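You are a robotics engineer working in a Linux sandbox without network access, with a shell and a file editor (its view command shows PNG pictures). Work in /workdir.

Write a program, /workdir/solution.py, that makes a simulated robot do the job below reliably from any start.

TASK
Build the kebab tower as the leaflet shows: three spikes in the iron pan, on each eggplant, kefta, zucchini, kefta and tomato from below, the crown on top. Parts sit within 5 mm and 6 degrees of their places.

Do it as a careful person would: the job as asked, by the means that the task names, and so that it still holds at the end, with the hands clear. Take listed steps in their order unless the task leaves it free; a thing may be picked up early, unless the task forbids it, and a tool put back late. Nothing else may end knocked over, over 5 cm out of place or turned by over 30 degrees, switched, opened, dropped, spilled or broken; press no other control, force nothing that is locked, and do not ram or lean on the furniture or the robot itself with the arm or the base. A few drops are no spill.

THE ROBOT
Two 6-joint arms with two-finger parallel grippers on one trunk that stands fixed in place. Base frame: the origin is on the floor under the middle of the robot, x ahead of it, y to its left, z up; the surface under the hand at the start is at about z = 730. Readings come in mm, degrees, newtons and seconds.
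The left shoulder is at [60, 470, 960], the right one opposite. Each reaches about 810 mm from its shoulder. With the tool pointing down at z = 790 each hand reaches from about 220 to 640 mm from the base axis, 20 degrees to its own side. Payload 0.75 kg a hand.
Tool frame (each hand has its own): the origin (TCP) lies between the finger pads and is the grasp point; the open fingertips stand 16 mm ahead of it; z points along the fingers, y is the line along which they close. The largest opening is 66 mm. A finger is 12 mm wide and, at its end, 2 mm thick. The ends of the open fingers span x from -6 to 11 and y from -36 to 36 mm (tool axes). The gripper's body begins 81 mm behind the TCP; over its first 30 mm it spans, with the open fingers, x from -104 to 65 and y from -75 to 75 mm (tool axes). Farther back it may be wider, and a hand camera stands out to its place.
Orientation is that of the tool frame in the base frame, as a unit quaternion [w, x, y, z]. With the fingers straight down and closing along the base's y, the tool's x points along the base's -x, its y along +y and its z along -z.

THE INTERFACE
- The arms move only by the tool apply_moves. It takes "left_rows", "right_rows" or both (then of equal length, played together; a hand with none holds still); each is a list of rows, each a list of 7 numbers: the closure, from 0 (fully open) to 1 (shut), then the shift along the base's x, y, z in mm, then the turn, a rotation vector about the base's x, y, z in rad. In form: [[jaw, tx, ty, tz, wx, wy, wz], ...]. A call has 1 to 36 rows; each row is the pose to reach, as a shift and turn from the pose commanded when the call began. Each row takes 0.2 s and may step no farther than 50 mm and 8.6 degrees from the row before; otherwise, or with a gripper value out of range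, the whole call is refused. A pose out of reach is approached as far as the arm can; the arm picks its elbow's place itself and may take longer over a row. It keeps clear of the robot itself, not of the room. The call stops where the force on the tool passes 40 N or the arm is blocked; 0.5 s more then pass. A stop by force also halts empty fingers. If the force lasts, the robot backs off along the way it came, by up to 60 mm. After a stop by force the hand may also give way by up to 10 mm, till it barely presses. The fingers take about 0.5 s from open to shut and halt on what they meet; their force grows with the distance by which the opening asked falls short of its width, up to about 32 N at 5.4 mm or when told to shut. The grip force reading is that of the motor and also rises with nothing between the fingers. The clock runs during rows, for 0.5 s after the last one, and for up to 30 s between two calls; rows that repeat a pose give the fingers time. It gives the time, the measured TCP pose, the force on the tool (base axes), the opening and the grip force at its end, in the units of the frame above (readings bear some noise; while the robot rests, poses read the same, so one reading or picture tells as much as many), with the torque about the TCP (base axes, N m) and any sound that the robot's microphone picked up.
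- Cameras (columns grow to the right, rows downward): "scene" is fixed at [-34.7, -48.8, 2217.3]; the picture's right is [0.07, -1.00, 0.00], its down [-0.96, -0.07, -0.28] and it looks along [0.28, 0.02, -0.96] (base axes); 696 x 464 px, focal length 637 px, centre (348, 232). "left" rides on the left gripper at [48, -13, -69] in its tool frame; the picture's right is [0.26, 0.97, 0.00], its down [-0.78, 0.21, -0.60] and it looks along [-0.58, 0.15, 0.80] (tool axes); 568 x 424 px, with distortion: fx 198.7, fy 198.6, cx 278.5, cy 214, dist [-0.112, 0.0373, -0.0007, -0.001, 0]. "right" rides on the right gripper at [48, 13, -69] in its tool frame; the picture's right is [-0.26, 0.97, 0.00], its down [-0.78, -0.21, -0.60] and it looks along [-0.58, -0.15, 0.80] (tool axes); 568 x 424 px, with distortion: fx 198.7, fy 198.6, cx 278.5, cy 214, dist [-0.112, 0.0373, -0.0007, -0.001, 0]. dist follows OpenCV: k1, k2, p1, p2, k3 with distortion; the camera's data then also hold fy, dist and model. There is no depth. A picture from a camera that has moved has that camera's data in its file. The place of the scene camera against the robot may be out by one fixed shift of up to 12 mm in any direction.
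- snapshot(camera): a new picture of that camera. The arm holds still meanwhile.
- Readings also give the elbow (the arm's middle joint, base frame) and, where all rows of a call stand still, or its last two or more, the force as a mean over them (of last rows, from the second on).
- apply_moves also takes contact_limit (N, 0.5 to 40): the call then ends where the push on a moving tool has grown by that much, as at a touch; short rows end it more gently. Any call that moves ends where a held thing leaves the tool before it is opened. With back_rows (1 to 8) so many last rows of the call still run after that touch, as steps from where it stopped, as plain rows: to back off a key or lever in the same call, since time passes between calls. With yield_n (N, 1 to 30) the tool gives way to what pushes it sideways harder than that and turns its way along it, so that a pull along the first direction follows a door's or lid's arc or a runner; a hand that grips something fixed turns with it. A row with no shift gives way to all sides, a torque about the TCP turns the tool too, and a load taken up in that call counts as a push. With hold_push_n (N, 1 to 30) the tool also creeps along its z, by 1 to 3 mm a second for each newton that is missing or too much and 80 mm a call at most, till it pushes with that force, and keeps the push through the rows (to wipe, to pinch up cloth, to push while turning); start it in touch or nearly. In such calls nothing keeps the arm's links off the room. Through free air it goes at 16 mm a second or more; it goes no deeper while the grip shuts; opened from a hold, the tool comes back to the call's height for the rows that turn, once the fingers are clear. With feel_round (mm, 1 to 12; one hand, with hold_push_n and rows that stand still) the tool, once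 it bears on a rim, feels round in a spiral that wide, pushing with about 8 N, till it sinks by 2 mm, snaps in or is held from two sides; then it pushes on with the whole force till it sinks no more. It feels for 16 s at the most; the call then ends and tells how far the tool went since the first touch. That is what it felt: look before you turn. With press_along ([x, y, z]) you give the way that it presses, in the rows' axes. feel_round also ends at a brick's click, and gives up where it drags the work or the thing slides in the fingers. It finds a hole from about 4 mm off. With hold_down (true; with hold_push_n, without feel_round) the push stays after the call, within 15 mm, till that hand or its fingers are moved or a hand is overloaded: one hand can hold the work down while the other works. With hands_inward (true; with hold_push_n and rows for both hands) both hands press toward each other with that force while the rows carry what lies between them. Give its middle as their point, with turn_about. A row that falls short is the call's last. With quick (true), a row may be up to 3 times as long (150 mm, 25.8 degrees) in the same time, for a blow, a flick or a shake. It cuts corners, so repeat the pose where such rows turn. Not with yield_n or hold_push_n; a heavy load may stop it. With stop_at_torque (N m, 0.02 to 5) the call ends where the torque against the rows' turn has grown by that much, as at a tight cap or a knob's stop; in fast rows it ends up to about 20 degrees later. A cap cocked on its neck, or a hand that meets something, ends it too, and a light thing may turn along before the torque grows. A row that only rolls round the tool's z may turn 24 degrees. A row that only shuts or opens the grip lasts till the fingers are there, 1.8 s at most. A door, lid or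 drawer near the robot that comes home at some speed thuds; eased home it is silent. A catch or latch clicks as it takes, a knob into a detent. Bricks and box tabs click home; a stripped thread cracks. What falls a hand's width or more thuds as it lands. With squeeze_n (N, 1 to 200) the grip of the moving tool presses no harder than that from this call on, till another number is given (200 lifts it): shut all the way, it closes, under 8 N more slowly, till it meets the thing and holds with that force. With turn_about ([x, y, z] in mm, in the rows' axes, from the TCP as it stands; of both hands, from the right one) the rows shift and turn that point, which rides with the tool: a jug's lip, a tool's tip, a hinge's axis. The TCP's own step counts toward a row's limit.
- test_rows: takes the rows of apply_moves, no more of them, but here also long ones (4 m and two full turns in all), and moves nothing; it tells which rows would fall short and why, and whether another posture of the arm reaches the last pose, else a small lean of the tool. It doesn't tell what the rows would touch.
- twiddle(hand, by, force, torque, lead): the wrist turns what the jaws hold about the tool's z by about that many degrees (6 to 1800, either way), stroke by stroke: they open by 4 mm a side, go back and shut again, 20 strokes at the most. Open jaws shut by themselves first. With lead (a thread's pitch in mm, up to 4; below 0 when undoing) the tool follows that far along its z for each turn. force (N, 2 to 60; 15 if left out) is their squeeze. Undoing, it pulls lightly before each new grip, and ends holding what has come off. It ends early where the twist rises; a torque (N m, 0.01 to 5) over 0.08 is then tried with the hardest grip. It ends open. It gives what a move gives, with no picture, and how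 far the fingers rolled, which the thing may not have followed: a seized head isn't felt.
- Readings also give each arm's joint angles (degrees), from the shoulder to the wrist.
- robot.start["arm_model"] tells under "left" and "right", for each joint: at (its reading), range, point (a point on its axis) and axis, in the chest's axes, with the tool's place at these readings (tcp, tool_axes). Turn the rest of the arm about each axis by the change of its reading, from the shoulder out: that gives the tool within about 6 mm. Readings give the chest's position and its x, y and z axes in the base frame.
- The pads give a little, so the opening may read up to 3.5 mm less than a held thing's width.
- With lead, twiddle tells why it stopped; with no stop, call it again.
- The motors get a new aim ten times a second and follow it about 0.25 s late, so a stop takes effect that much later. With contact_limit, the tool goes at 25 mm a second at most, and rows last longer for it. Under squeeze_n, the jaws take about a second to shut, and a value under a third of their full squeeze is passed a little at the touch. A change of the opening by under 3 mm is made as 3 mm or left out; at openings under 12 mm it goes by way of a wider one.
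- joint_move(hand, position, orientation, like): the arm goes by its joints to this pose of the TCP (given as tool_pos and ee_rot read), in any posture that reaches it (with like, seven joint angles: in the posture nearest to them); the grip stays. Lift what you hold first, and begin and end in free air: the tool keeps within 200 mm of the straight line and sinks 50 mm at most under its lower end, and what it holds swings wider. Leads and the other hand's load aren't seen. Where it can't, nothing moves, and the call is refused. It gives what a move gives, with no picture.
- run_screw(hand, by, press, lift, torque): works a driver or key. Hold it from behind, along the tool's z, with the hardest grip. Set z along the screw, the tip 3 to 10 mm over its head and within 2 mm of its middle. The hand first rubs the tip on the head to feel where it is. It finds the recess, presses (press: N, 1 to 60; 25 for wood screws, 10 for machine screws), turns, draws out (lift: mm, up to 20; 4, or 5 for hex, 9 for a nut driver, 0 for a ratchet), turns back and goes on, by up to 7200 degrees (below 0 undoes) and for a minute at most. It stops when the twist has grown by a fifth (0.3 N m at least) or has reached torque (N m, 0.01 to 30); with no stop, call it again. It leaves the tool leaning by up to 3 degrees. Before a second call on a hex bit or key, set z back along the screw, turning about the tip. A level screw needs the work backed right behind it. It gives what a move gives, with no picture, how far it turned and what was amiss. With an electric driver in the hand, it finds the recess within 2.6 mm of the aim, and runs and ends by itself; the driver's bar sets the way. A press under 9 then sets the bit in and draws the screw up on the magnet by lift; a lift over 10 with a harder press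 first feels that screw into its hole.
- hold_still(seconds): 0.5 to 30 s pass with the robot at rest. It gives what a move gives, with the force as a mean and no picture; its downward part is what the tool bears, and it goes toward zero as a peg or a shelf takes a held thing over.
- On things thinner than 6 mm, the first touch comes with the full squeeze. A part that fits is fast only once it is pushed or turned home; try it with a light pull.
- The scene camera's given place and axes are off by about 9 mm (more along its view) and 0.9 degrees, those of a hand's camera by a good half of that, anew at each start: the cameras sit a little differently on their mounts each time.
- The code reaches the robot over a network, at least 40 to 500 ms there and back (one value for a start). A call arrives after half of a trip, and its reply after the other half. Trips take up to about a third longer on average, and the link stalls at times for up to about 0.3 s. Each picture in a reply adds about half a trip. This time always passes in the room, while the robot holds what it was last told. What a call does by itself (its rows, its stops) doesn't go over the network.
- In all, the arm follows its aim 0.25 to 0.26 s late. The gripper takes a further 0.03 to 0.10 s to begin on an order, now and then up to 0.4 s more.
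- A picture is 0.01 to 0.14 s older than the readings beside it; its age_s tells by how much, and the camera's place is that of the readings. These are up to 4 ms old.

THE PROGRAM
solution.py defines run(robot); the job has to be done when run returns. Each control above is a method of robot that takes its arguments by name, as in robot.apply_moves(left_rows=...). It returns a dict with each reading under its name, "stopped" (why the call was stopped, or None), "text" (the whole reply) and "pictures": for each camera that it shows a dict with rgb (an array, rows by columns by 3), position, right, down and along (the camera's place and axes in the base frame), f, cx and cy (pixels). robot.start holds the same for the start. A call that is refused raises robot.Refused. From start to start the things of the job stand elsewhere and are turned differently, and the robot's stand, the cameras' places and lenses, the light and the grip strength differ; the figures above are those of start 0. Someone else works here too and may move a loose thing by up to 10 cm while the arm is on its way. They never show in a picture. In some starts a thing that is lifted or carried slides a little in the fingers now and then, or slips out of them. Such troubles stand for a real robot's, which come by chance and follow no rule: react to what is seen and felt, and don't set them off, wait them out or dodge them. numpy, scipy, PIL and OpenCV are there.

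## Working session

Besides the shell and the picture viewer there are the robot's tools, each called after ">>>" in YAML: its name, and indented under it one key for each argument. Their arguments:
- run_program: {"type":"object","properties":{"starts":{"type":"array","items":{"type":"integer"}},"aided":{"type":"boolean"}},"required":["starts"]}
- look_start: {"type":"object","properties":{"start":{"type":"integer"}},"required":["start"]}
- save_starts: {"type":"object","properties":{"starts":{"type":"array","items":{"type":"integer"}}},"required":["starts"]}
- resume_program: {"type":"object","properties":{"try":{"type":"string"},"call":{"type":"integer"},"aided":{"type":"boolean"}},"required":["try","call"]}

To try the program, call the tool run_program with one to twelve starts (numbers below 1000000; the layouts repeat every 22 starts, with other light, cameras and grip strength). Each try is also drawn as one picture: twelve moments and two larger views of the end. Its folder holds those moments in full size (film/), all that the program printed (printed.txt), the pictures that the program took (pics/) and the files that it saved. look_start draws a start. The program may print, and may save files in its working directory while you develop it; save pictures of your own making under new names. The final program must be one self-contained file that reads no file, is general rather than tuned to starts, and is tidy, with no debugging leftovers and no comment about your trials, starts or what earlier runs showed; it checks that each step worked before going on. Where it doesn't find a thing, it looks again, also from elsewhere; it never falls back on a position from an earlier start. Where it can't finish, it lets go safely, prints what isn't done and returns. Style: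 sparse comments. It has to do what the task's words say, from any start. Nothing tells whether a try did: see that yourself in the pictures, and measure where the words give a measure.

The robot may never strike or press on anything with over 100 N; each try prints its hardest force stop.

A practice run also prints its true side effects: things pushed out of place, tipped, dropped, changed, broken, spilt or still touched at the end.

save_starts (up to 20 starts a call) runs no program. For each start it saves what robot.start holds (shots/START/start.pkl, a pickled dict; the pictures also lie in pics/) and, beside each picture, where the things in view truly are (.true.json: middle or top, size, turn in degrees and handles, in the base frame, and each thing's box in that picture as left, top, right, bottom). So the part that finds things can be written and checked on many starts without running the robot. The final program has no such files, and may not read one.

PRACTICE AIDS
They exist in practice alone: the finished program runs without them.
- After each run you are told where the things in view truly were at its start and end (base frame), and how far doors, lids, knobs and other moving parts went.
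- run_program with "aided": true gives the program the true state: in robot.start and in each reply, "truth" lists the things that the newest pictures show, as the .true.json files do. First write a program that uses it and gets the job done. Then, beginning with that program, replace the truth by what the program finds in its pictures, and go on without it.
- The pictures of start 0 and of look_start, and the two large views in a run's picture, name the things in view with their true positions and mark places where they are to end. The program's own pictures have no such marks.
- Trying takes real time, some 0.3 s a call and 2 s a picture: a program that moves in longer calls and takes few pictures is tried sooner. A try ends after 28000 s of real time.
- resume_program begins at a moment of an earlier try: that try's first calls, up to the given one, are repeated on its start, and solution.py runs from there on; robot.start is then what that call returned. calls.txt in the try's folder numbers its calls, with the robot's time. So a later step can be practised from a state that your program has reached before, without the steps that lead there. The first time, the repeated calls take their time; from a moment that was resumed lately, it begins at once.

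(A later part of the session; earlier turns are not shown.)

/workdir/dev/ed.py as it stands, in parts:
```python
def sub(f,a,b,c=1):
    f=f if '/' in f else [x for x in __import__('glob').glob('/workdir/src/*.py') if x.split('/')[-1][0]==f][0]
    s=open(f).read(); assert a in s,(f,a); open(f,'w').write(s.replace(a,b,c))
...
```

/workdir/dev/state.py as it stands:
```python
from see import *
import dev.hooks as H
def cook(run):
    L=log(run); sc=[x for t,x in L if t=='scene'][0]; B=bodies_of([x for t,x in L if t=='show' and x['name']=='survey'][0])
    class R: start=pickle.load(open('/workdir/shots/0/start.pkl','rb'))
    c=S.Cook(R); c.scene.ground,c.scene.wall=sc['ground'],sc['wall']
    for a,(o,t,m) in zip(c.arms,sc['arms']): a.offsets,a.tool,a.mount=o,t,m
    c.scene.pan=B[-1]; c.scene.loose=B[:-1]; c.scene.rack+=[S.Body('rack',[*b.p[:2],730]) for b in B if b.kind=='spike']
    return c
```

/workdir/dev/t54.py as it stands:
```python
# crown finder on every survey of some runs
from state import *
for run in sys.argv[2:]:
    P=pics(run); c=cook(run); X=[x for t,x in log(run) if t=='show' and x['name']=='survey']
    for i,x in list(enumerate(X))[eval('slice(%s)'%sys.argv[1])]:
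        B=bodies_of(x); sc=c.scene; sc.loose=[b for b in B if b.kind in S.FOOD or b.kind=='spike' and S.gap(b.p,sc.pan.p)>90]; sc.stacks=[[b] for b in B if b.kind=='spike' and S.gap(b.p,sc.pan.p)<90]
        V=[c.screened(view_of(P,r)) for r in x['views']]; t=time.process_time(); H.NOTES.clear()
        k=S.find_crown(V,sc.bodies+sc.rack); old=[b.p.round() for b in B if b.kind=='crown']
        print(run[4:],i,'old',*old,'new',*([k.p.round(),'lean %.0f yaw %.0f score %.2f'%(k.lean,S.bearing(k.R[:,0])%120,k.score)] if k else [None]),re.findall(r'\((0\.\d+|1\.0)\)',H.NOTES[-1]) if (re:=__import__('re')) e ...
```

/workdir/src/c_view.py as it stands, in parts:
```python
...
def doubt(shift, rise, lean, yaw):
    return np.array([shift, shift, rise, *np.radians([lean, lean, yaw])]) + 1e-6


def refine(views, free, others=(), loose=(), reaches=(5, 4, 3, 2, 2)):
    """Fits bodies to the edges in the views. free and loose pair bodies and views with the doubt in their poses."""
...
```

```bash
cd /workdir; cat src/h_job.py | head -290
```

```text
# ---------------------------------------------------------------- the job

OUTLOOKS = np.array([(340, 450, 950, 10, -14), (420, 370, 950, 30, 5), (340, 270, 950, -25, -14), (310, 80, 950, 5, -8),
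                     (400, 80, 960, 30, 35), (430, 170, 960, -30, 35), (520, 420, 960, -30, 25)])
SQUEEZE, LIFT = {"spike": 25, "crown": 25}, {"spike": 90}
CROWN_DEPTH, GAP, ENTRY = 12.0, 7.0, 9.0
AWKWARD, RELAY_COST, ATTEMPTS = 42, 80, 10


class Cook:
    def __init__(self, robot):
        self.arms, self.scene = [Arm(robot, side) for side in SHOULDERS], Scene()
        self.first_views, self.side_pose, self.dice = [], None, np.random.default_rng(0)

    def other(self, arm):
        return self.arms[arm is self.arms[0]]

    # ---- moving

    def travel(self, arm, goal):
        other = self.other(arm)
        beside = balls(other, other.q, other.width, other.load)
        clash = self.scene.clearance(arm, arm.solve(raised(goal, np.array([0, -40]))), WIDEST, self.scene.bodies, beside=beside)[0] < 10
        if not other.load and (clash or not self.scene.route(arm, goal, beside)):
            self.drive(other, rest_pose(other))
        self.drive(arm, goal)

    def drive(self, arm, goal):
        other = self.other(arm)
        route = self.scene.route(arm, goal, balls(other, other.q, other.width, other.load))
        if not route:
            raise Stuck(f"there is no free way for the {arm.side} arm")
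        legs = [arm.sweep(a, b) for a, b in zip(route, route[1:]) if norm(a - b) > 1e-4]
        if not arm.synced:
            arm.sync()
        if legs:
            arm.play(np.vstack(legs))

    def rest(self):
        for arm in self.arms:
            self.travel(arm, rest_pose(arm))

    # ---- knowing what lies where

    def tour(self, spread=0):
        """Views of the whole table from the empty hands."""
        views = []
        self.rest()
        for arm in self.arms:
            if not arm.load:
                arm.set_jaws(WIDEST)
                for place in OUTLOOKS + spread * self.dice.uniform(-1, 1, OUTLOOKS.shape) * [30, 40, 0, 25, 6]:
                    if strain(arm.solve(outlook(arm, *place))) < NEVER:
                        self.travel(arm, outlook(arm, *place))
                        views.append(arm.look())
                self.travel(arm, rest_pose(arm))
        return views

    def survey(self, spread):
        scene, views = self.scene, self.tour(spread)
        for arm in self.arms:
            fit_mount(arm, [view for view in views if view.arm is arm])
        calibrate(self.arms, views)
        self.locate_pan(views)
        scene.ground, scene.wall = find_fixtures(views, scene.pan)
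        self.notice(views)
        self.first_views = views
        trace("scene", ground=scene.ground, wall=scene.wall, arms=[(a.offsets, a.tool, a.mount) for a in self.arms])  # dev
        show("survey", views, scene.bodies)  # dev

    def locate_pan(self, views):
        """Finds the pan, and with it what has been built on it."""
        scene = self.scene
        if scene.tower and agreement(nearest(views, scene.pan.at(60 * UP)), scene.pan, scene.tower) > 0.5:
            return
        pan = find_pan(views, 0.5 if scene.tower else 0.6)
        if pan is None:
            raise Stuck("the pan is not to be seen")
        seeing = nearest(views, pan.at(60 * UP), 6)
        if scene.tower:
            def moved(yaw):
                return pose(np.r_[pan.p[:2], scene.pan.p[2]], spin(yaw) @ scene.pan.R) @ inv(scene.pan.pose)

            def merit(yaw):
                tower = [body.copy(moved(yaw)) for body in scene.tower]
                return sum(agreement(seeing[:3], body, tower) for body in tower) - abs(yaw) / 400

            shift = moved(max(range(-60, 61, 2), key=merit))
            for body in [*scene.tower, scene.pan]:
                body.pose = shift @ body.pose
        else:
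            scene.pan = turn_pan(seeing, pan)
            refine(seeing, [(scene.pan, doubt(2, 1, 0, 2))])
        note("found pan", scene.pan.p, bearing(scene.pan.R[:, 0]))  # dev

    def missing(self):
        known = [body.kind for body in self.scene.bodies + [arm.load for arm in self.arms if arm.load]]
        return [kind for kind, count in NEEDED.items() if known.count(kind) < count]

    def screened(self, view):
        """The view without what the tower hides."""
        view = copy(view)
        view.screens = view.screens + [Body(part.kind, part.p, part.R, margin=4) for part in self.scene.tower]
        return view

    def notice(self, views, near=None):
        """Adds the loose things in these views that are not known yet."""
        def unknown(body):
            return all(gap(body.p, other.p) > 30 for other in scene.loose)

        scene, views = self.scene, [self.screened(view) for view in views]
        count = len(scene.loose)  # dev
        for thorough in (False, True)[len(views) == 1:]:
            sightings = [(norm(food.p - view.C), view, food) for view in views for food in find_food(view, near, scene.loose, thorough)]
            for distance, view, food in sorted(sightings, key=lambda sighting: sighting[0]):
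                if distance < 480 and unknown(food):
                    seeing = nearest(views, food.p, 3) or [view]
                    food = fit_food(seeing, food, 4, scene.loose)
                    least = 0.62 if food.kind in self.missing() else 0.8
                    if food.score > least and unknown(food) and looks_right(seeing, food, scene.loose):
                        scene.loose.append(food)
            if not set(FOOD) & set(self.missing()):
                break
        if "spike" in self.missing():
            spikes = [spike for spike in find_spikes(views) if unknown(spike) and gap(spike.p, scene.pan.p) > 100]
            scene.loose += spikes
            scene.rack += [Body("rack", [*spike.p[:2], TABLE]) for spike in spikes]
        if "crown" in self.missing():
            scene.loose += filter(None, [find_crown(views, scene.bodies + scene.rack)])
        for body in scene.loose[count:]:  # dev
            note("found", body.kind, body.p, "lean", body.lean, "score", body.score)  # dev

    def look_for_fallen_spike(self):
        views = []
        for arm in self.arms:
            arm.set_jaws(WIDEST)
            for earlier in self.first_views:
                if earlier.arm is arm:
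                    self.travel(arm, arm.place(earlier.q))
                    views.append(self.screened(arm.look()))
            self.travel(arm, rest_pose(arm))
        spike = find_fallen_spike(self.first_views, views, self.scene.bodies)
        show("fallen", views, [spike] if spike else [])  # dev
        self.scene.loose += filter(None, [spike])

    def confirm(self, view, body, reach):
        """Measures a loose thing anew. False if it is not where it was."""
        others, fresh = [other for other in self.scene.bodies + self.scene.rack if other is not body], body.copy()
        if len(outline(view, body, others)[0]) < 20:
            return False
        if body.kind in FOOD:
            fresh = fit_food([view], body, reach, others)
        elif body.lean > 45:
            fresh = fit_lying_spike([view], body, others)
        else:
            seek([view], fresh, slides(reach, reach / 8), others)
            refine([view], [(fresh, doubt(3, 1, 0.6, 3 * (body.kind == "crown")))], others)
        score = support(view, fresh, others)
        note("  confirm", body.kind, fresh.p - body.p, "lean", fresh.lean, "score", score)  # dev
        show("confirm", [view], [fresh])  # dev
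        sure = body.kind not in FOOD or score > (0.68 if norm(fresh.p - body.p) < 1.5 else 0.8)
        if score < 0.58 or not sure and not looks_right([view], fresh, others):
            return False
        body.pose = fresh.pose
        return True

    def find_again(self, arm, part, reach):
        view = arm.look()
        if self.confirm(view, part, reach):
            return view
        self.scene.loose.remove(part)
        if part.kind in FOOD:
            self.notice([view])
        raise Trouble(f"the {part.kind} is not where it was")

    # ---- taking and laying down

    def fetch(self, kind, sockets):
        """Takes a part of this kind in a hand that can bring it to the first of the sockets."""
        scene, seats = self.scene, [self.seat(kind, k) for k in sockets]
        parts = [body for body in scene.loose if body.kind == kind]
        parts = [part for part in parts if kind == "spike" and part.lean > 45] or parts
        if not parts:
            raise Stuck(f"no {kind} is to be seen")
        for part in parts:
            if kind in FOOD and part.lean > 60:
                sides = [Body(kind, part.p, leaning(way * part.axis)) for way in (1, -1)]
                part.R = min(sides, key=lambda side: scene.rate_jobs(self.arms, [side], seats[:1], [part]).min()).R
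            scene.mark_hemmed(self.arms, part)
        for bearable in (AWKWARD, NEVER, NEVER):
            cost = scene.rate_jobs(self.arms, parts, seats)
            least = cost.min((0, 3, 4))
            chosen, served = linear_sum_assignment(np.minimum(least, RELAY_COST + 0.01 * np.minimum(least, 1000)))
            best = chosen[served == 0][0] if 0 in served else 0
            if least[best, 0] >= NEVER:
                best = least[:, 0].argmin()
            note("FETCH", kind, sockets[0], parts[best].p, "costs", least.T.ravel())  # dev
            if least[best, 0] >= NEVER:
                self.pass_on(parts, seats[0])
            elif least[best, 0] < bearable or not self.pass_on([parts[best]], seats[0], limit=0.75 * least[best, 0]):
                arm, *turn = cheapest(cost[:, best, 0])
                self.pick(self.arms[arm], parts[best], TURNS[tuple(turn)])
                return self.arms[arm]
        raise Stuck(f"no hand can bring the {kind} to its place")

    def pass_on(self, parts, seat=None, future=None, limit=NEVER):
        """Lays a part where a hand can take it that reaches the seat, or that has room beside the future tower."""
        scene, kind = self.scene, parts[0].kind
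        spots, tilts = scene.spots(kind, np.array([380, 0, 0]), 10), CROSSWISE if kind == "spike" else TILTS
        if not spots:
            return False
        if seat:
            onward = scene.rate_jobs(self.arms, spots, [seat]).min((0, 2, 3, 4))[:, None, None]
        else:
            onward = np.array([min(future.rate_pick(arm, spot).min() for arm in self.arms) for spot in spots])[:, None, None]
        cost = scene.rate_jobs(self.arms, parts, spots, tilts=tilts)
        cost = np.where(np.maximum(cost, onward) < limit, cost + onward, NEVER)
        if cost.min() >= NEVER:
            return False
        arm, part, spot, azimuth, tilt = cheapest(cost)
        note("RELAY", arm, parts[part].p, spots[spot].p, cost.min())  # dev
        self.pick(self.arms[arm], parts[part], facing(AZIMUTHS[azimuth], tilts[tilt]))
        self.lay_down(self.arms[arm], spots[spot])
        return True

    def grasp(self, arm, part, turn):
        """The hand's pose for this grip, if that still suits the part as it has now been measured."""
        goal = self.scene.grasps(part, turn)[0]
        blocked = self.scene.rate(arm, goal[None], opening_for(part), [part], margin=-4 - 2 * part.hemmed)[0] >= NEVER
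        if blocked or norm(turn_of((inv(goal) @ arm.pose)[:3, :3])) > 0.6:
            raise Trouble(f"this grip does not suit the {part.kind} as it lies")
        return goal

    def pick(self, arm, part, turn):
        scene, opening, hover = self.scene, opening_for(part), HOVER.get(part.kind, 50)
        note("  pick", arm.side, "heading", bearing((part.R @ turn)[:, 2]), "tilt", np.degrees(np.arccos(-turn[2, 2])), "rise", scene.grasps(part, turn)[1])  # dev
        scene.tried.append((part.p, part.R @ turn))
        arm.set_jaws(WIDEST)
        self.travel(arm, raised(scene.grasps(part, turn)[0], hover))
        view = self.find_again(arm, part, 10)
        for other in scene.loose:
            if other is not part and gap(other.p, part.p) < 100:
                self.confirm(view, other, 6)
        self.notice([view], part.p)
        goal = self.grasp(arm, part, turn)
        arm.set_jaws(opening)
        arm.glide(raised(goal, 0.7 * hover), raised(goal, 10))
        self.find_again(arm, part, 4)
        best = self.grasp(arm, part, turn)
        for within, higher in ((2.5, 0), (3.5, 1.5), (4.5, 4.5)):
            goal = raised(best, higher)
            arm.poise(goal)
            if norm(goal[:3, 3] - arm.pose[:3, 3]) < within:
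                break
        else:
            raise Trouble(f"the hand does not get down to the {part.kind}")
        arm.grip(0, SQUEEZE.get(part.kind, 5))
        note("  gripped", arm.width, "of", GRIP_WIDTH[part.kind], "hemmed" * part.hemmed, "miss", (inv(goal) @ arm.pose)[:3, 3], arm.reply[arm.side + "_grip_force"])  # dev
        if not arm.grips(part.kind):
            arm.grip(opening)
            arm.glide(raised(arm.pose, hover))
            raise Trouble(f"the {part.kind} was not gripped")
        scene.loose.remove(part)
        arm.take(part)
        level = part.p[2] + LIFT.get(part.kind, 45)
        for _ in range(3):
            if level - part.p[2] > 12:
                arm.glide(raised(arm.pose, level - part.p[2]), pace=8)
                self.follow_load(arm, arm.look())

    def follow_load(self, arm, view):
        load = arm.load
        if not arm.grips(load.kind):
            raise Trouble(f"the {load.kind} has left the hand")
        score, fresh = find_in_hand(view, load, arm.pose)
        note("  in hand", 0, (inv(arm.pose) @ fresh.pose)[:3, 3], (fresh.p - load.p) @ arm.pose[:3, :3], "lean", fresh.lean, "score", score, "width", arm.width)  # dev
        show("in hand", [view], [fresh])  # dev
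        if score < 0.4:
            raise Stuck(f"the {load.kind} is not to be made out in the hand")
        load.pose, arm.hold = fresh.pose, inv(arm.pose) @ fresh.pose

    def approach(self, arm, seat):
        """Brings the load over a seat. Returns the height at which it can be let go."""
        turns = about(2, np.radians(np.arange(0, 360, 360 / symmetry(seat.kind))))
        T = pose(seat.p, seat.R @ turns) @ inv(arm.hold)
        cost, height = self.scene.rate_fit(arm, T, seat)
        best = cost.argmin()
        note("  approach", "cost", cost[best], "height", height[best], "heading", bearing(T[best][:3, 2]), np.degrees(arm.solve(T[best])))  # dev
        if cost[best] >= NEVER:
            raise Stuck(f"the {seat.kind} can't reach its place as it is held")
```

```bash
cd /workdir; cat src/h_job.py | tail -n +291
```

```text
        self.travel(arm, raised(T[best], seat.above + 8 + SLIDE.get(seat.kind, 0)))
        return height[best]

    def aim(self, arm, seat, height):
        """The hand's pose that puts its load on the seat's axis, so high above it."""
        load = arm.load
        R = rot(np.cross(load.axis, seat.axis)) @ load.R
        if load.kind == "crown":
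            R = spin(wrap(bearing(seat.R[:, 0]) - bearing(R[:, 0]), 120)) @ R
        return pose(seat.p + height * (UP if seat.ground else seat.axis), R) @ inv(arm.hold)

    def lay_down(self, arm, spot):
        part = arm.load
        self.approach(arm, spot)
        with suppress(Stuck):
            self.follow_load(arm, arm.look())
        arm.glide(self.aim(arm, spot, 16))
        arm.poise(self.aim(arm, spot, 1))
        arm.grip(GRIP_WIDTH[part.kind] + 12)
        arm.load, part.hemmed = None, False
        part.R = spin(bearing(part.R[:, 0])) if part.kind == "crown" else spot.R
        self.scene.loose.append(part)
        arm.glide(raised(arm.pose, 50))
        self.find_again(arm, part, 8)

    # ---- fitting a part to the tower

    def seat(self, kind, k):
        stacks = self.scene.stacks
        if kind == "spike":
            return Seat(kind, self.scene.pan.at(CORNERS[k] + SOCKET_FLOOR * UP), np.eye(3), SOCKET - SOCKET_FLOOR + GAP)
        if kind == "crown":
            tips = np.array([stack[0].at(SPIKE * UP) for stack in stacks[:3]])
            yaw = np.angle(((tips - tips.mean(0)) @ [1, 1j, 0]) @ (CORNERS @ [1, -1j, 0]), deg=True)
            return Seat(kind, tips.mean(0) - CROWN_DEPTH * UP, spin(yaw), CROWN_DEPTH + GAP)
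        spike, half = stacks[k][0], FOOD[kind][1]
        level = COLLAR + sum(2 * FOOD[food.kind][1] for food in stacks[k][1:]) + half
        return Seat(kind, spike.at(level * UP), spike.R, SPIKE - level + half + GAP, SPIKE - level - half - 6)

    def measure(self, arm, k):
        """Sees the load and what it goes on from two sides. Returns its seat and how far its lower end is from there."""
        scene, load, own, side = self.scene, arm.load, arm.look(), self.other(arm).look()
        side.screens += own.screens
        self.follow_load(arm, own)
        if load.kind == "spike":
            bases = [(scene.pan, doubt(3, 1, 0.3, 1.5))]
        else:
            bases = [(stack[0], doubt(2, 1, 1, 0)) for stack in (scene.stacks[:3] if load.kind == "crown" else [scene.stacks[k]])]
        others, twin = scene.bodies + [load], load.copy()
        seek([side], twin, np.c_[grid(span(7, 1), span(7, 1), [0]) @ side.R.T, np.zeros((225, 3))], scene.bodies, 0.005)
        side.C = side.C + load.p - twin.p
        before = [base.pose for base, _ in bases]
        for base, _ in bases:
            if sum(len(outline(view, base, others)[0]) for view in (own, side)) > 12:
                seek([own, side], base, slides(6, 0.5), others, 0.008)
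        freedom = doubt(0.3, 0.3, 1.5, 0) if load.kind == "spike" else doubt(1, 1, 2, 2 * (load.kind == "crown"))
        refine([own, side], [(load, freedom), *bases], others, [(side, doubt(2, 2, 0.3, 0.3))], (3, 2, 2, 2))
        arm.hold, self.side_pose = inv(arm.pose) @ load.pose, side.pose
        scores = np.array([[support(view, body, others) for view in (own, side)] for body in [load] + [base for base, _ in bases]])
        note("  measure", "side shift", load.p - twin.p, "base moved", *[b.p - c[:3, 3] for (b, _), c in zip(bases, before)], "lean", load.lean, bases[0][0].lean, "scores", scores.ravel())  # dev
        show("measure", [own, side], [load] + [b for b, _ in bases])  # dev
        for (base, _), was in zip(bases, before):
            for food in next((stack[1:] for stack in scene.stacks if base in stack), []):
                food.pose = base.pose @ inv(was) @ food.pose
        if 0 < scores[1:].max() < 0.45 or scores[0, 1] < 0.4:
            raise Stuck(f"the place for the {load.kind} is not to be made out")
        seat, bottom = self.seat(load.kind, k), BULK[load.kind][0][1]
        miss = (load.at(bottom * UP) - seat.at(bottom * UP)) @ seat.R
        note("  miss", miss, "above", seat.above, "force", arm.reply[arm.side + "_force"])  # dev
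        return seat, miss

    def watch(self, arm, k, lowest):
        """Sets the other hand where its camera sees the fit from the side."""
        scene, helper, seat = self.scene, self.other(arm), self.seat(arm.load.kind, k)
        path = arm.solve(raised(self.aim(arm, seat, 0), np.linspace(seat.above + 10, lowest, 3)))
        point = seat.at((seat.above + (15 if seat.kind == "spike" else -10)) * UP)
        helper.set_jaws(WIDEST)
        self.travel(helper, scene.lookout(helper, point, arm, path, scene.stacks[k] + [scene.pan]))

    def enter(self, arm, k):
        """Lines the load up and lowers it till it has caught. Returns its seat."""
        seat, miss = self.measure(arm, k)
        for _ in range(6):
            if norm(miss[:2]) < 2.5 and -5 < miss[2] - seat.above < 12 and norm(arm.load.axis - seat.axis) < 0.06:
                arm.poise(self.aim(arm, seat, seat.above - 2), self.aim(arm, seat, seat.above - GAP - ENTRY))
                seat, miss = self.measure(arm, k)
                if norm(miss[:2]) < 4 and miss[2] < seat.above - GAP - 4.5 and norm(arm.load.axis - seat.axis) < 0.12:
                    return seat
                note("  NOT ENTERED")  # dev
                arm.glide(raised(arm.pose, GAP + ENTRY + 5))
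            arm.poise(self.aim(arm, seat, seat.above))
            seat, miss = self.measure(arm, k)
        raise Stuck(f"the {arm.load.kind} does not go in")

    def fit(self, arm, k):
        load = arm.load
        lowest = self.approach(arm, self.seat(load.kind, k))
        self.watch(arm, k, lowest)
        clear = arm.pose[2, 3] + {"spike": 45, "crown": 25}.get(load.kind, 5)
        try:
            goal, start = self.aim(arm, self.enter(arm, k), lowest), arm.pose
            arm.glide(goal, pace=9)
            note("  lowered", start[2, 3] - goal[2, 3], "short", arm.pose[2, 3] - goal[2, 3])  # dev
            if arm.pose[2, 3] - goal[2, 3] > max(5, (start[2, 3] - goal[2, 3]) / 2):
                raise Trouble(f"the {load.kind} does not go down")
            arm.grip(GRIP_WIDTH[load.kind] + 10)
            arm.load = None
        finally:
            self.check_grip(arm)
            arm.glide(raised(arm.pose, max(clear - arm.pose[2, 3], 0)))
        own, side = arm.look(), self.other(arm).look()
        side.pose, side.screens = self.side_pose, side.screens + own.screens
        if not self.seated([own, side], load.kind, k):
            raise Stuck(f"the {load.kind} is not seen in its place")

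    def seated(self, views, kind, k):
        """Whether a part is seen in its seat. If so, it now counts to the tower."""
        scene, seat = self.scene, self.seat(kind, k)
        part = Body(kind, seat.p, seat.R)
        seek(views, part, grid(span(3, 1), span(3, 1), span(5, 1), [0], [0], [0]), scene.bodies, 0.01)
        score = settle(views, part, doubt(2, 3, 2, 2), scene.bodies, (3, 2, 2))
        there = score > 0.62 and gap(part.p, seat.p) < 6.5 and -9 < part.p[2] - seat.p[2] < 5 and part.lean < 7
        if kind in FOOD:
            part.pose, there = seat.pose, looks_right(views, part, scene.bodies, 0.24 if there and score > 0.8 else 0.44)
        note("  PLACED", kind, there, part.p - seat.p, part.lean, score)  # dev
        show("placed", views, [part] + scene.stacks[k])  # dev
        if there:
            part.p[2] = seat.p[2]
            scene.stacks[k].append(part)
        return there

    # ---- the whole

    def check_grip(self, arm):
        """Forgets a load that has slipped out."""
        if arm.load:
            arm.grip(0, SQUEEZE.get(arm.load.kind, 5))
            if not arm.grips(arm.load.kind):
                note("LOST", arm.load.kind, arm.load.p)  # dev
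                arm.grip(GRIP_WIDTH[arm.load.kind] + 10)
                arm.load = None
                arm.glide(raised(arm.pose, 40))

    def set_aside(self, arm):
        """Lays the load on a free spot near by, or else where it came from."""
        kind, centre = arm.load.kind, (SHOULDERS[arm.side] + [800, 0, 0]) * [0.45, 0.35, 1]
        for spot in self.scene.spots(kind, centre, 8) + [Seat(kind, arm.origin[:3, 3], arm.origin[:3, :3], 40, ground=True)]:
            with suppress(Stuck):
                return self.lay_down(arm, spot)

    def recover(self, kind, k, stuck):
        """Takes stock after a mishap. True if the part turns out to be in its seat."""
        for arm in self.arms:
            self.check_grip(arm)
            if arm.load and (stuck > (kind == "spike") or arm.load.kind != kind):
                self.set_aside(arm)
        if stuck or self.missing():
            views, empty = self.tour(1), not any(arm.load for arm in self.arms)
            self.locate_pan(views)
            self.scene.loose = []
            fitted = empty and self.seated(nearest(views, self.seat(kind, k).p, 3), kind, k)
            self.notice(views)
            show("survey", views, self.scene.bodies)  # dev
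            if empty and "spike" in self.missing():
                self.look_for_fallen_spike()
            return fitted

    def clear_site(self):
        """Moves the parts that no hand could take once the tower stands in the way."""
        scene, future = self.scene, copy(self.scene)
        future.loose, future.stacks = [], [[Body("skewer", scene.pan.at(corner))] for corner in CORNERS]
        for part in [part for part in scene.loose if part.kind in FOOD]:
            if min(future.rate_pick(arm, part).min() for arm in self.arms) > 25:
                scene.mark_hemmed(self.arms, part)
                self.pass_on([part], future=future)

    def add(self, kind, sockets):
        """Fits one part to the first of the sockets, trying anew after a mishap."""
        last, stuck, self.scene.watched = None, 0, []
        for attempt in range(ATTEMPTS):
            try:
                if last and self.recover(kind, sockets[0], stuck):
                    return
                holder = next((arm for arm in self.arms if arm.load), None)
                if holder and holder.load.kind != kind:
                    raise Stuck(f"there is no place to lay the {holder.load.kind} down")
                if not holder and (last or not self.scene.tower) and attempt < ATTEMPTS / 2:
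                    self.clear_site()
                return self.fit(holder or self.fetch(kind, sockets), sockets[0])
            except Trouble as trouble:
                print(f"Trying again, since {trouble}.")
                note("TROUBLE", trouble)  # dev
                last, stuck = trouble, stuck + 1 if isinstance(trouble, Stuck) else 0
                self.stucks = getattr(self, "stucks", 0) + isinstance(last, Stuck)  # dev
                if self.stucks > 9: break  # dev
        raise last

    def prepare(self):
        """Gets to know the table, with further looks where something is not found."""
        for spread in (0, 1, 1):
            with suppress(Trouble):
                self.notice(self.tour(spread)) if self.first_views else self.survey(spread)
                if not self.missing():
                    break
        if not self.first_views:
            raise Trouble("the table with the pan could not be made out")

    def build(self):
        self.prepare()
        order = list(np.argsort(-norm(self.scene.pan.at(CORNERS) - SHOULDERS["right"], axis=1)))
        for kind in ["spike", *LAYERS]:
            for done in range(3):
                self.add(kind, order[done:])
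        self.add("crown", [3])

    def withdraw(self):
        """Lays down what the hands hold and takes them away from the work."""
        for _ in range(3):
            with suppress(Trouble):
                for arm in self.arms:
                    self.check_grip(arm)
                    if arm.load:
                        self.set_aside(arm)
                return self.rest()


def run(robot):
    from dev.hooks import Counted; robot = Counted(robot)  # dev
    cook = Cook(robot)
    try:
        cook.build()
        print("The tower is built.")
    except Trouble as trouble:
        left = Counter(NEEDED) - Counter(part.kind for part in cook.scene.tower)
        print(f"Not done: {trouble}. Still to be fitted:", ", ".join(f"{count} {kind}" for kind, count in left.items()))
    finally:
        cook.withdraw()
        finish()  # dev
```

```bash
cd /workdir; cat src/g_plan.py; cat src/a_head.py
```

```text
# ---------------------------------------------------------------- planning

FINGER_BALLS = np.array([(2.5, 1, 14.5, 2), (8.5, 1, 14.5, 2), (1, 3.5, 5, 4), (8, 4, 5, 4), (-2, 7, -8, 6), (9, 7, -8, 6),
                         (-6, 11, -22, 8), (10, 11, -22, 8), (-12, 16, -42, 12), (13, 16, -42, 12), (-10, 17, -64, 13), (10, 17, -64, 13)])
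PALM_BALLS = np.vstack([grid([-11, 9], span(60, 20), [-87], [17]), grid([-88, -62], [-10, 10], [-112], [22]),
                        [(36, 0, -84, 15), (-35, 0, -122, 30), (0, 0, -130, 42), (0, 0, -170, 40), (0, 0, -200, 42)]])
AZIMUTHS, TILTS = np.arange(0, 360, 6), np.arange(-10, 71, 5)
CROSSWISE = np.r_[-110:-69:10, 70:111:10]
TURNS = facing(AZIMUTHS[:, None], TILTS)
HOVER = {"spike": 105.0}
STAND = (186.0, 833.0)  # front and top of the space that the robot keeps free round its own stand
NEVER = 1e4


def cheapest(cost):
    return np.unravel_index(cost.argmin(), cost.shape)


def raised(T, heights):
    return pose(np.multiply.outer(heights, UP)).reshape(np.shape(heights) + (1,) * (T.ndim - 2) + (4, 4)) @ T


def balls(arm, Q, opening, load=None):
    """Centres and radii of balls that cover the hand, its load and the forearm."""
    fingers = FINGER_BALLS + [0, opening / 2, 0, 0]
    local = np.vstack([fingers, fingers * [1, -1, 1, 1], PALM_BALLS, [*arm.mount[:3, 3] - 6 * arm.mount[:3, 2], 14]])
    if load:
        points = np.vstack([solid.points[::7] for solid in load.solids if solid.facing is None])
        local = np.vstack([local, np.c_[points @ arm.hold[:3, :3].T + arm.hold[:3, 3], np.full(len(points), 3)]])
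    T, (_, wrist, elbow) = arm.place(Q), links(arm.side, Q + arm.offsets)
    forearm = wrist[..., None, :] + np.linspace(0.2, 1, 5)[:, None] * (elbow - wrist)[..., None, :]
    X = np.concatenate([local[:, :3] @ np.swapaxes(T[..., :3, :3], -1, -2) + T[..., None, :3, 3], forearm], -2)
    return X, np.r_[local[:, 3], np.full(5, 40)]


def opening_for(body):
    return GRIP_WIDTH[body.kind] + (8 if body.hemmed else 14)


def strain(Q):
    room = np.degrees(np.minimum(Q - LOWEST, HIGHEST - Q))
    cost = (np.exp(-np.abs(room) / 8) * [3, 4, 4, 3, 6, 3]).sum(-1) + 1.2 * (Q[..., 3] ** 2 + Q[..., 5] ** 2)
    return np.where(room.min(-1) < 0, NEVER, cost + 40 * np.exp(-np.abs(room[..., 2]) / 14) + 12 * np.exp(-np.abs(room).min(-1) / 2))


def crowding(clearance):
    return np.where(clearance < 2, NEVER, 40 * np.exp(-np.maximum(clearance, 0) / 5))


class Scene:
    """What stands on the table, and where the hands can go."""

    def __init__(self):
        self.ground, self.wall = np.full(MAP.shape[:2], TABLE), np.full(MAP.shape[:2], 1e3)
        self.loose, self.pan, self.stacks, self.tried, self.watched = [], None, [[], [], [], []], [], []
        self.columns, self.rack = [Body("column", shoulder) for shoulder in SHOULDERS.values()], []

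    @property
    def tower(self):
        return sum(self.stacks, [])

    @property
    def bodies(self):
        return [*self.loose, *self.tower, *filter(None, [self.pan])]

    @property
    def obstacles(self):
        sockets = [Body("socket", self.pan.at(corner)) for corner in CORNERS] if self.pan else []
        return self.bodies + self.columns + self.rack + sockets

    def clearance(self, arm, Q, opening, skip=(), load=None, beside=None):
        X, r = balls(arm, Q, opening, load)
        room = np.minimum(X[..., 2] - on_map(self.ground, X) + 12 * (r < 7), on_map(self.wall, X))
        room = np.minimum(room, np.maximum(490 - X[..., 1], X[..., 2] - TABLE - np.clip(X[..., 1] - 490, 40, 160)))
        room = np.minimum(room, np.hypot(np.maximum(X[..., 0] - STAND[0], 0), np.maximum(X[..., 2] - STAND[1], 0)))
        for body in self.obstacles:
            if body not in skip and body is not load:
                near = (np.abs(X[..., 0] - body.p[0]) < 190) & (np.abs(X[..., 1] - body.p[1]) < 190)
                room[near] = np.minimum(room[near], body.distance(X[near]))
        if beside:
            for centre, radius in zip(*beside):
                room = np.minimum(room, np.sqrt(((X - centre) ** 2).sum(-1)) - radius - 8)
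        return (room - r).min(-1)

    def rate(self, arm, T, opening, skip=(), beside=None, margin=0):
        """The cost of each pose of the hand."""
        Q = arm.solve(T)
        cost = strain(Q)
        able = cost < NEVER
        cost[able] += crowding(self.clearance(arm, Q[able], opening, skip, beside=beside) - margin)
        return cost

    def grasps(self, body, turns=TURNS, grounded=True):
        """Poses of the hand on a body, and how far each lies above the best grip so as to clear the ground."""
        R, far = body.R @ turns, min(gap(body.p, shoulder) for shoulder in SHOULDERS.values())
        p = body.at(UP * GRIP_HEIGHT.get(body.kind, 0)) - R @ (PAD + UP * np.clip((far - 705) / 4, 4 * body.hemmed, 6))
        reach = GRIP_WIDTH[body.kind] / 2
        tips = p[..., None, :] + grid([-1, 11], [-reach - 9, -reach, reach, reach + 9], [16]) @ np.swapaxes(R, -1, -2)
        rise = np.maximum(on_map(self.ground, tips) + 2.5 - tips[..., 2], 0).max(-1) * grounded
        return pose(p + rise[..., None] * UP, R), rise

    def rate_pick(self, arm, body, skip=(), turns=TURNS):
        (T, rise), lifts = self.grasps(body, turns), HOVER.get(body.kind, 50) * np.array([0, 0.5, 1])
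        cost = self.rate(arm, raised(T, lifts), opening_for(body), [body, *skip], margin=-3 * body.hemmed) + 20 * body.hemmed
        tried = sum(30 * np.exp(-((T[..., :3, :3] - R) ** 2).sum((-1, -2)) / 0.3) for p, R in self.tried if gap(p, body.p) < 25)
        return cost.max(0) + np.where(rise > (8 if body.kind == "spike" else 12), NEVER, 0.08 * rise ** 2) + tried

    def mark_hemmed(self, arms, body):
        """A body that no ordinary grip can take is taken shallowly, with narrower jaws and less room to spare."""
        body.hemmed = False
        body.hemmed = all(self.rate_pick(arm, body).min() >= NEVER for arm in arms)

    def rate_fit(self, arm, T, seat):
        """The cost of lowering a part to its seat with these poses of the hand, and the height at which to let go."""
        heights = np.linspace(seat.above, min(seat.slack, 5), 2 + int(seat.above / 13))
        cost = self.rate(arm, raised(T, heights), GRIP_WIDTH[seat.kind] + 10)
        fall = np.where(heights <= seat.slack, 0.15 * heights + 0.5 * np.maximum(heights - 66, 0), NEVER)
        cost = np.maximum.accumulate(cost) + fall.reshape((-1,) + (1,) * (T.ndim - 2))
        return cost.min(0), heights[cost.argmin(0)]

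    def rate_jobs(self, arms, bodies, seats, skip=(), tilts=TILTS):
        """The cost of taking each body to each seat, by arm, body, seat and the hand's azimuth and tilt on the body."""
        def rate_seat(arm, seat):
            copies = symmetry(seat.kind)
            cost = self.rate_fit(arm, self.grasps(seat, turns, seat.ground)[0], seat)[0]
            return np.tile(cost.reshape(copies, -1, len(tilts)).min(0), (copies, 1))

        turns = facing(AZIMUTHS[:, None], tilts)
        picks = np.array([[self.rate_pick(arm, body, skip, turns) for body in bodies] for arm in arms])
        fits = np.array([[rate_seat(arm, seat) for seat in seats] for arm in arms])
        return picks[:, :, None] + fits[:, None] + 0.012 * (tilts - 35) ** 2 * (tilts is TILTS)

    def spots(self, kind, centre, count):
        """Free and level places to lay a part on, near a centre where possible."""
        thin, found = kind == "spike", []
        radius, bottom = (14, -7) if thin else BULK[kind][0][:2]
        X = grid(np.arange(340, 660, 20), np.arange(-500, 421, 20), [TABLE + 15])
        for axis in [unit(spin(a) @ [1, 0, -0.07]) for a in range(0, 360, 45)] if thin else [UP]:
            covered = X[:, None] + np.outer(span(SPIKE / 2 * thin, 17), axis)
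            levels = on_map(self.ground, covered[:, :, None] + grid(*[span(radius + 8, radius + 8)] * 2, [0])).reshape(len(X), -1)
            rooms = [body.distance(covered) for body in self.obstacles] + [on_map(self.wall, covered), norm(covered - self.pan.p, axis=-1) - 96]
            room = np.min(rooms, (0, 2)) - radius
            merit = np.where((np.ptp(levels, axis=1) == 0) & (room > 14), np.minimum(room, 45) - norm((X - centre)[:, :2], axis=1) / 8, -NEVER)
            for _ in range(2 if thin else count):
                best = merit.argmax()
                if merit[best] > -NEVER:
                    p = np.r_[X[best, :2], levels[best, 0] - bottom] - SPIKE / 2 * thin * axis
                    found.append(Seat(kind, p, leaning(axis), 40, ground=True))
                    merit[norm(X - X[best], axis=1) < 50] = -NEVER
        return found

    def route(self, arm, goal, beside):
        """Joint positions to pass on the way to a pose."""
        def leg(a, b):
            if (a.tobytes(), b.tobytes()) not in known:
                length = norm(arm.place(a)[:3, 3] - arm.place(b)[:3, 3]) + 60 * norm(a - b)
                room = self.clearance(arm, np.linspace(a, b, 2 + int(length / 12)), arm.width, load=arm.load, beside=beside)
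                known[a.tobytes(), b.tobytes()] = length / 10 + (8 * np.exp(-np.maximum(room, 0) / 7) + NEVER * (room < least)).sum()
            return known[a.tobytes(), b.tobytes()]

        def around(q, shifts):
            return [q] + [near for near in arm.solve(pose(shifts) @ arm.place(q)) if strain(near) < NEVER and leg(q, near) < NEVER]

        end, known = arm.solve(goal), {}
        least = min(7, self.clearance(arm, np.array([arm.q, end]), arm.width, load=arm.load, beside=beside).min() - 2)
        upward, aside = grid([0], [0], [35, 80, 130, 190, 250]), grid([-90, -40, 0], [-80, 0, 80], [15, 70, 150])
        for shifts, middle in ((upward, []), (aside, []), (aside, [arm.solve(raised(rest_pose(arm), 60))])):
            routes = [[arm.q, a, *middle, b, end] for a in around(arm.q, shifts) for b in around(end, shifts)]
            costs = [sum(map(leg, route, route[1:])) for route in routes]
            if min(costs) < NEVER:
                return routes[np.argmin(costs)]

    def lookout(self, arm, point, worker, path, skip):
        """A pose from which the arm's camera sees a point from the side of the working hand, with nothing before or behind it."""
        beside = [np.concatenate(part) for part in zip(*(balls(worker, q, WIDEST) for q in path))]
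        R, distance = TURNS[:, ::2, None], np.array([180, 220, 270, 340])
        ray = R @ (arm.mount[:3, :3] @ unit(np.array([0, -0.18, 1])))
        eye = point - distance[:, None] * ray
        T = pose(eye - R @ arm.mount[:3, 3], R)
        cost = self.rate(arm, T, WIDEST, beside=beside, margin=12) + 0.04 * distance
        own = point - (worker.place(path[0]) @ worker.mount)[:3, 3]
        cost = cost + 30 * (unit(ray[..., :2]) @ unit(own[:2])) ** 2 + 25 * (ray[..., 2] + 0.5) ** 2
        cost = cost + sum(20 * np.exp(-((ray - earlier) ** 2).sum(-1) / 0.1) for earlier in self.watched)
        sight = point - np.arange(-110, 170, 10)[:, None] * ray[..., None, :]
        for body in self.bodies:
            if body not in skip and body is not worker.load:
                cost = cost + 6 * np.exp(-np.maximum(body.distance(sight).min(-1), 0) / 12)
        if cost.min() >= NEVER:
            raise Trouble("the other hand has no place to watch from")
        self.watched.append(ray[cheapest(cost)[:2]])
        return T[cheapest(cost)]


class Seat(Body):
    """Where a part is to end: it is lined up so far above, and may be let go at most slack above."""

    def __init__(self, kind, p, R, above, slack=0.0, ground=False):
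        super().__init__(kind, p, R)
        self.above, self.slack, self.ground = above, slack, ground


def symmetry(kind):
    return 3 if kind == "crown" else len(AZIMUTHS)


def outlook(arm, x, y, z, turn, tilt):
    side = np.sign(SHOULDERS[arm.side][1])
    p = np.array([x, side * y, z], float)
    return pose(p, facing(bearing(p - SHOULDERS[arm.side]) + side * turn, tilt))


def rest_pose(arm):
    return outlook(arm, 330, 380, 980, 0, 0)
"""Builds the kebab tower with two tilted hands: one works while the other watches from the side."""
from collections import Counter
from contextlib import suppress
from copy import copy

import cv2
import numpy as np
from scipy import ndimage
from scipy.optimize import least_squares, linear_sum_assignment
from scipy.spatial import ConvexHull
from scipy.spatial.transform import Rotation

TABLE, BOARD = 730.0, 8.0
UP = np.array([0.0, 0.0, 1.0])
norm, inv = np.linalg.norm, np.linalg.inv
from dev.hooks import note, trace, finish, count, show  # dev


def rot(vector):
    return Rotation.from_rotvec(vector).as_matrix()


def turn_of(matrix):
    return Rotation.from_matrix(matrix).as_rotvec()


def spin(degrees):
    return rot(UP * np.radians(degrees))


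def pose(p, R=np.eye(3)):
    T = np.zeros(np.broadcast_shapes(np.shape(p)[:-1], R.shape[:-2]) + (4, 4))
    T[..., :3, :3], T[..., :3, 3], T[..., 3, 3] = R, p, 1
    return T


def unit(v):
    return v / np.maximum(norm(v, axis=-1, keepdims=True), 1e-9)


def leaning(axis):
    """The smallest turn that takes the upright to this axis."""
    return rot(unit(np.cross(UP, axis)) * np.arccos(np.clip(axis[2], -1, 1)))


def bearing(v):
    return np.degrees(np.arctan2(v[1], v[0]))


def wrap(angle, period=360):
    return (angle + period / 2) % period - period / 2


def gap(a, b):
    return norm(a[:2] - b[:2])


def grid(*axes):
    return np.stack(np.meshgrid(*axes, indexing="ij"), -1).reshape(-1, len(axes)).astype(float)


def span(half, step):
    return np.arange(-int(half / step), int(half / step) + 1) * step
```

```bash
cd /workdir/dev; ls ../runs | grep -E '^02[89]'; nproc; for r in $(ls ../runs | grep -E '^02[89]'); do echo $r; done | xargs -P 8 -n 3 sh -c 'python3 t54.py 0,1 "$@"' _ 2>&1 | tail -40
```

```text
028_start20
028_start32
028_start5001
028_start5002
028_start5003
028_start5004
028_start5005
028_start5006
028_start5007
028_start5008
028_start5009
028_start5010
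029_start5001
029_start5006
029_start5009
029_start5011
029_start5012
029_start5013
029_start5014
029_start5015
029_start5016
029_start5017
029_start5018
029_start5019
2
start5008 0 old [ 535. -524.  730.] new [ 535. -524.  730.] lean 0 yaw 113 score 0.85 ['0.85', '0.39', '0.37'] 4s
Traceback (most recent call last):
  File "/workdir/dev/t54.py", line 4, in <module>
    P=pics(run); c=cook(run); X=[x for t,x in log(run) if t=='show' and x['name']=='survey']
                   ~~~~^^^^^
  File "/workdir/dev/state.py", line 4, in cook
    L=log(run); sc=[x for t,x in L if t=='scene'][0]; B=bodies_of([x for t,x in L if t=='show' and x['name']=='survey'][0])
  File "/workdir/dev/util.py", line 33, in log
    def log(run): return pickle.load(open(rundir(run)+'/log.pkl','rb'))
                                     ~~~~^^^^^^^^^^^^^^^^^^^^^^^^^^^^^
FileNotFoundError: [Errno 2] No such file or directory: '/workdir/runs/028_start5009/log.pkl'
start5014 0 old [ 485. -598.  731.] new [ 485. -598.  730.] lean 0 yaw 63 score 0.84 ['0.84', '0.38', '0.38'] 4s
start5002 0 old [ 702. -321.  729.] new [ 702. -321.  729.] lean 0 yaw 47 score 0.88 ['0.88', '0.38', '0.32'] 4s
start20 0 old [ 485. -598.  731.] new [ 485. -598.  731.] lean 0 yaw 63 score 0.82 ['0.82', '0.35', '0.34'] 4s
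start5017 0 old [ 629. -477.  729.] new [ 629. -477.  729.] lean 1 yaw 36 score 0.88 ['0.88', '0.39', '0.39'] 4s
start5005 0 old [ 638. -435.  729.] new [ 638. -435.  729.] lean 1 yaw 40 score 0.89 ['0.89', '0.46', '0.33'] 4s
Traceback (most recent call last):
  File "/workdir/dev/t54.py", line 4, in <module>
    P=pics(run); c=cook(run); X=[x for t,x in log(run) if t=='show' and x['name']=='survey']
                   ~~~~^^^^^
  File "/workdir/dev/state.py", line 4, in cook
    L=log(run); sc=[x for t,x in L if t=='scene'][0]; B=bodies_of([x for t,x in L if t=='show' and x['name']=='survey'][0])
  File "/workdir/dev/util.py", line 33, in log
    def log(run): return pickle.load(open(rundir(run)+'/log.pkl','rb'))
                                     ~~~~^^^^^^^^^^^^^^^^^^^^^^^^^^^^^
FileNotFoundError: [Errno 2] No such file or directory: '/workdir/runs/028_start5006/log.pkl'
start5011 0 old [ 676. -446.  730.] new [ 676. -446.  729.] lean 0 yaw 6 score 0.89 ['0.89', '0.39', '0.34'] 4s
start5001 0 old [ 734. -464.  729.] new [ 734. -465.  729.] lean 0 yaw 21 score 0.86 ['0.86', '0.39', '0.39'] 4s
start32 0 old [ 685. -401.  729.] new [ 685. -401.  730.] lean 0 yaw 67 score 0.84 ['0.84', '0.42', '0.37'] 4s
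start5015 0 old [ 620. -451.  731.] new [ 620. -450.  730.] lean 0 yaw 34 score 0.89 ['0.89', '0.38', '0.37'] 4s
start5003 0 old [ 603. -500.  730.] new [ 603. -500.  731.] lean 0 yaw 60 score 0.89 ['0.89', '0.46', '0.37'] 4s
start5018 0 old [ 602. -417.  731.] new [ 602. -417.  731.] lean 0 yaw 99 score 0.90 ['0.9', '0.4', '0.33'] 4s
start5006 0 old [ 648. -372.  730.] new [ 648. -372.  730.] lean 0 yaw 70 score 0.87 ['0.87', '0.45', '0.38'] 4s
start5012 0 old [ 601. -411.  729.] new [ 601. -411.  729.] lean 0 yaw 58 score 0.93 ['0.93', '0.42', '0.32'] 4s
start5016 0 old [ 638. -429.  731.] new [ 638. -429.  730.] lean 0 yaw 19 score 0.89 ['0.89', '0.41', '0.37'] 4s
start5004 0 old [ 684. -401.  731.] new [ 684. -400.  730.] lean 0 yaw 67 score 0.86 ['0.86', '0.41', '0.36'] 4s
start5001 0 old [ 733. -464.  730.] new [ 734. -464.  729.] lean 0 yaw 21 score 0.85 ['0.85', '0.38', '0.38'] 4s
start5019 0 old [ 718. -350.  732.] new [ 718. -350.  732.] lean 0 yaw 114 score 0.86 ['0.86', '0.39', '0.38'] 4s
start5009 0 old [ 638. -422.  728.] new [ 637. -422.  729.] lean 0 yaw 39 score 0.88 ['0.88', '0.41', '0.36'] 4s
start5013 0 old [ 645. -564.  729.] new [ 645. -564.  729.] lean 0 yaw 59 score 0.86 ['0.86', '0.37', '0.35'] 4s
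```

```bash
cd /workdir/dev; python3 - <<'E'
from ed import *
sub('h','''refine([view], [(fresh, doubt(3, 1, 0.6, 3 * (body.kind == "crown")))], others)''','''refine([view], [(fresh, doubt(3, 1, 3 if body.lean > 5 else 0.6, 3 * (body.kind == "crown")))], others)''')
E
cd /workdir; python3 dev/build.py dev/x7.py; python3 dev/lint.py; grep -n "def doubt" -A6 src/c_view.py
```

```text
1745 lines
unused top: ['run']
Solid unused methods: []
Body unused methods: []
View unused methods: []
Plan unused methods: []
Trouble unused methods: []
Stuck unused methods: []
Arm unused methods: []
Scene unused methods: []
Seat unused methods: []
Cook unused methods: []
attrs never read: {'number'}
run unused set() undefined {'Counted'}
drive unused {'Refused', 's'} undefined {'Slipping'}
long lines: [(107, 141), (708, 145), (819, 147), (847, 191), (851, 171), (965, 159), (1112, 144), (1114, 143), (1422, 163), (1444, 172), (1462, 167), (1474, 145), (1536, 195)]
comments: ['import sys; sys.path.insert(0,"/workdir"); from dev.hooks import note, trace, finish, count, show  # dev', '# ---------------------------------------------------------------- shapes', '# Outer radius, bottom, top and bore of the cylinders that a hand has to keep clear of.', '# ---------------------------------------------------------------- pictures and model fitting', '# ---------------------------------------------------------------- finding things on the table', 'note("fallen", [(f.at([0, 0, 86]).round(), round(f.score, 2)) for f in sorted(fits, key=lambda f: -f.score)[:4]])  # dev', 'note("  stages", len(fits))  # dev', 'note("crowns", [(c.p.round(), round(c.lean), round(c.score, 2)) for c in crowns[:3] + crowns[len(fits):]])  # dev', '# ---------------------------------------------------------------- arms', 'self.reply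 = reply  # dev', 'view.number = count()  # dev', 'trace("play", side=self.side, q=self.q, goal=part[-1], command=commands[-1], way=ways[-3:].sum(0), total=ways.sum(0), text=reply["text"], load=self.load and self.load.kind)  # dev', 'note("STOPPED", self.side, reply["stopped"], off, [l for l in reply["text"].splitlines() if not l.startswith(("time", "left_", "right_", "chest"))])  # dev', '# ---------------------------------------------------------------- calibration', 'note("calibration", len(sightings), "sightings", (label >= 0).sum(), "used", len(first), "marks", np.median(np.abs(fit.fun[:-24 - len(first)])))  # dev', 'note("errors", USUAL_ERRORS + ERROR_SPREAD * x.reshape(2, 12))  # dev', '# ---------------------------------------------------------------- planning', 'STAND = (186.0, 833.0)  # front and top of the space that the robot keeps free round its own stand', '# ---------------------------------------------------------------- the job', '# ---- moving', '# ---- knowing what lies where', 'trace("scene", ground=scene.ground, wall=scene.wall, arms=[(a.offsets, a.tool, a.mount) for a in self.arms])  # dev', 'show("survey", views, scene.bodies)  # dev', 'note("found pan", scene.pan.p, bearing(scene.pan.R[:, 0]))  # dev', 'count = len(scene.loose)  # dev', 'for body in scene.loose[count:]:  # dev', 'note("found", body.kind, body.p, "lean", body.lean, "score", body.score)  # dev', 'show("fallen", views, [spike] if spike else [])  # dev', 'note("  confirm", body.kind, fresh.p - body.p, "lean", fresh.lean, "score", score)  # dev', 'show("confirm", [view], [fresh])  # dev', '# ---- taking and laying down', 'note("FETCH", kind, sockets[0], parts[best].p, "costs", least.T.ravel())  # dev', 'note("RELAY", arm, parts[part].p, spots[spot].p, cost.min())  # dev', 'note("  pick",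 arm.side, "heading", bearing((part.R @ turn)[:, 2]), "tilt", np.degrees(np.arccos(-turn[2, 2])), "rise", scene.grasps(part, turn)[1])  # dev', 'note("  gripped", arm.width, "of", GRIP_WIDTH[part.kind], "hemmed" * part.hemmed, "miss", (inv(goal) @ arm.pose)[:3, 3], arm.reply[arm.side + "_grip_force"])  # dev', 'note("  in hand", 0, (inv(arm.pose) @ fresh.pose)[:3, 3], (fresh.p - load.p) @ arm.pose[:3, :3], "lean", fresh.lean, "score", score, "width", arm.width)  # dev', 'show("in hand", [view], [fresh])  # dev', 'note("  approach", "cost", cost[best], "height", height[best], "heading", bearing(T[best][:3, 2]), np.degrees(arm.solve(T[best])))  # dev', '# ---- fitting a part to the tower', 'note("  measure", "side shift", load.p - twin.p, "base moved", *[b.p - c[:3, 3] for (b, _), c in zip(bases, before)], "lean", load.lean, bases[0][0].lean, "scores", scores.ravel())  # dev', 'show("measure", [own, side], [load] + [b for b, _ in bases])  # dev', 'note("  miss", miss, "above", seat.above, "force", arm.reply[arm.side + "_force"])  # dev', 'note("  NOT ENTERED")  # dev', 'note("  lowered", start[2, 3] - goal[2, 3], "short", arm.pose[2, 3] - goal[2, 3])  # dev', 'note("  PLACED", kind, there, part.p - seat.p, part.lean, score)  # dev', 'show("placed", views, [part] + scene.stacks[k])  # dev', '# ---- the whole', 'note("LOST", arm.load.kind, arm.load.p)  # dev', 'show("survey", views, self.scene.bodies)  # dev', 'note("TROUBLE", trouble)  # dev', 'self.stucks = getattr(self, "stucks", 0) + isinstance(last, Stuck)  # dev', 'if self.stucks > 9: break  # dev', 'import sys; sys.path.insert(0,"/workdir"); from dev.hooks import Counted; robot = Counted(robot)  # dev', 'finish()  # dev', '# fault injection: spikes and crown only; the crown is let go in motion, three times']
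151:def doubt(shift, rise, lean, yaw):
152-    return np.array([shift, shift, rise, *np.radians([lean, lean, yaw])]) + 1e-6
153-
154-
155-def refine(views, free, others=(), loose=(), reaches=(5, 4, 3, 2, 2)):
156-    """Fits bodies to the edges in the views. free and loose pair bodies and views with the doubt in their poses."""
157-    movers = [m for m, _ in (*free, *loose)]
```

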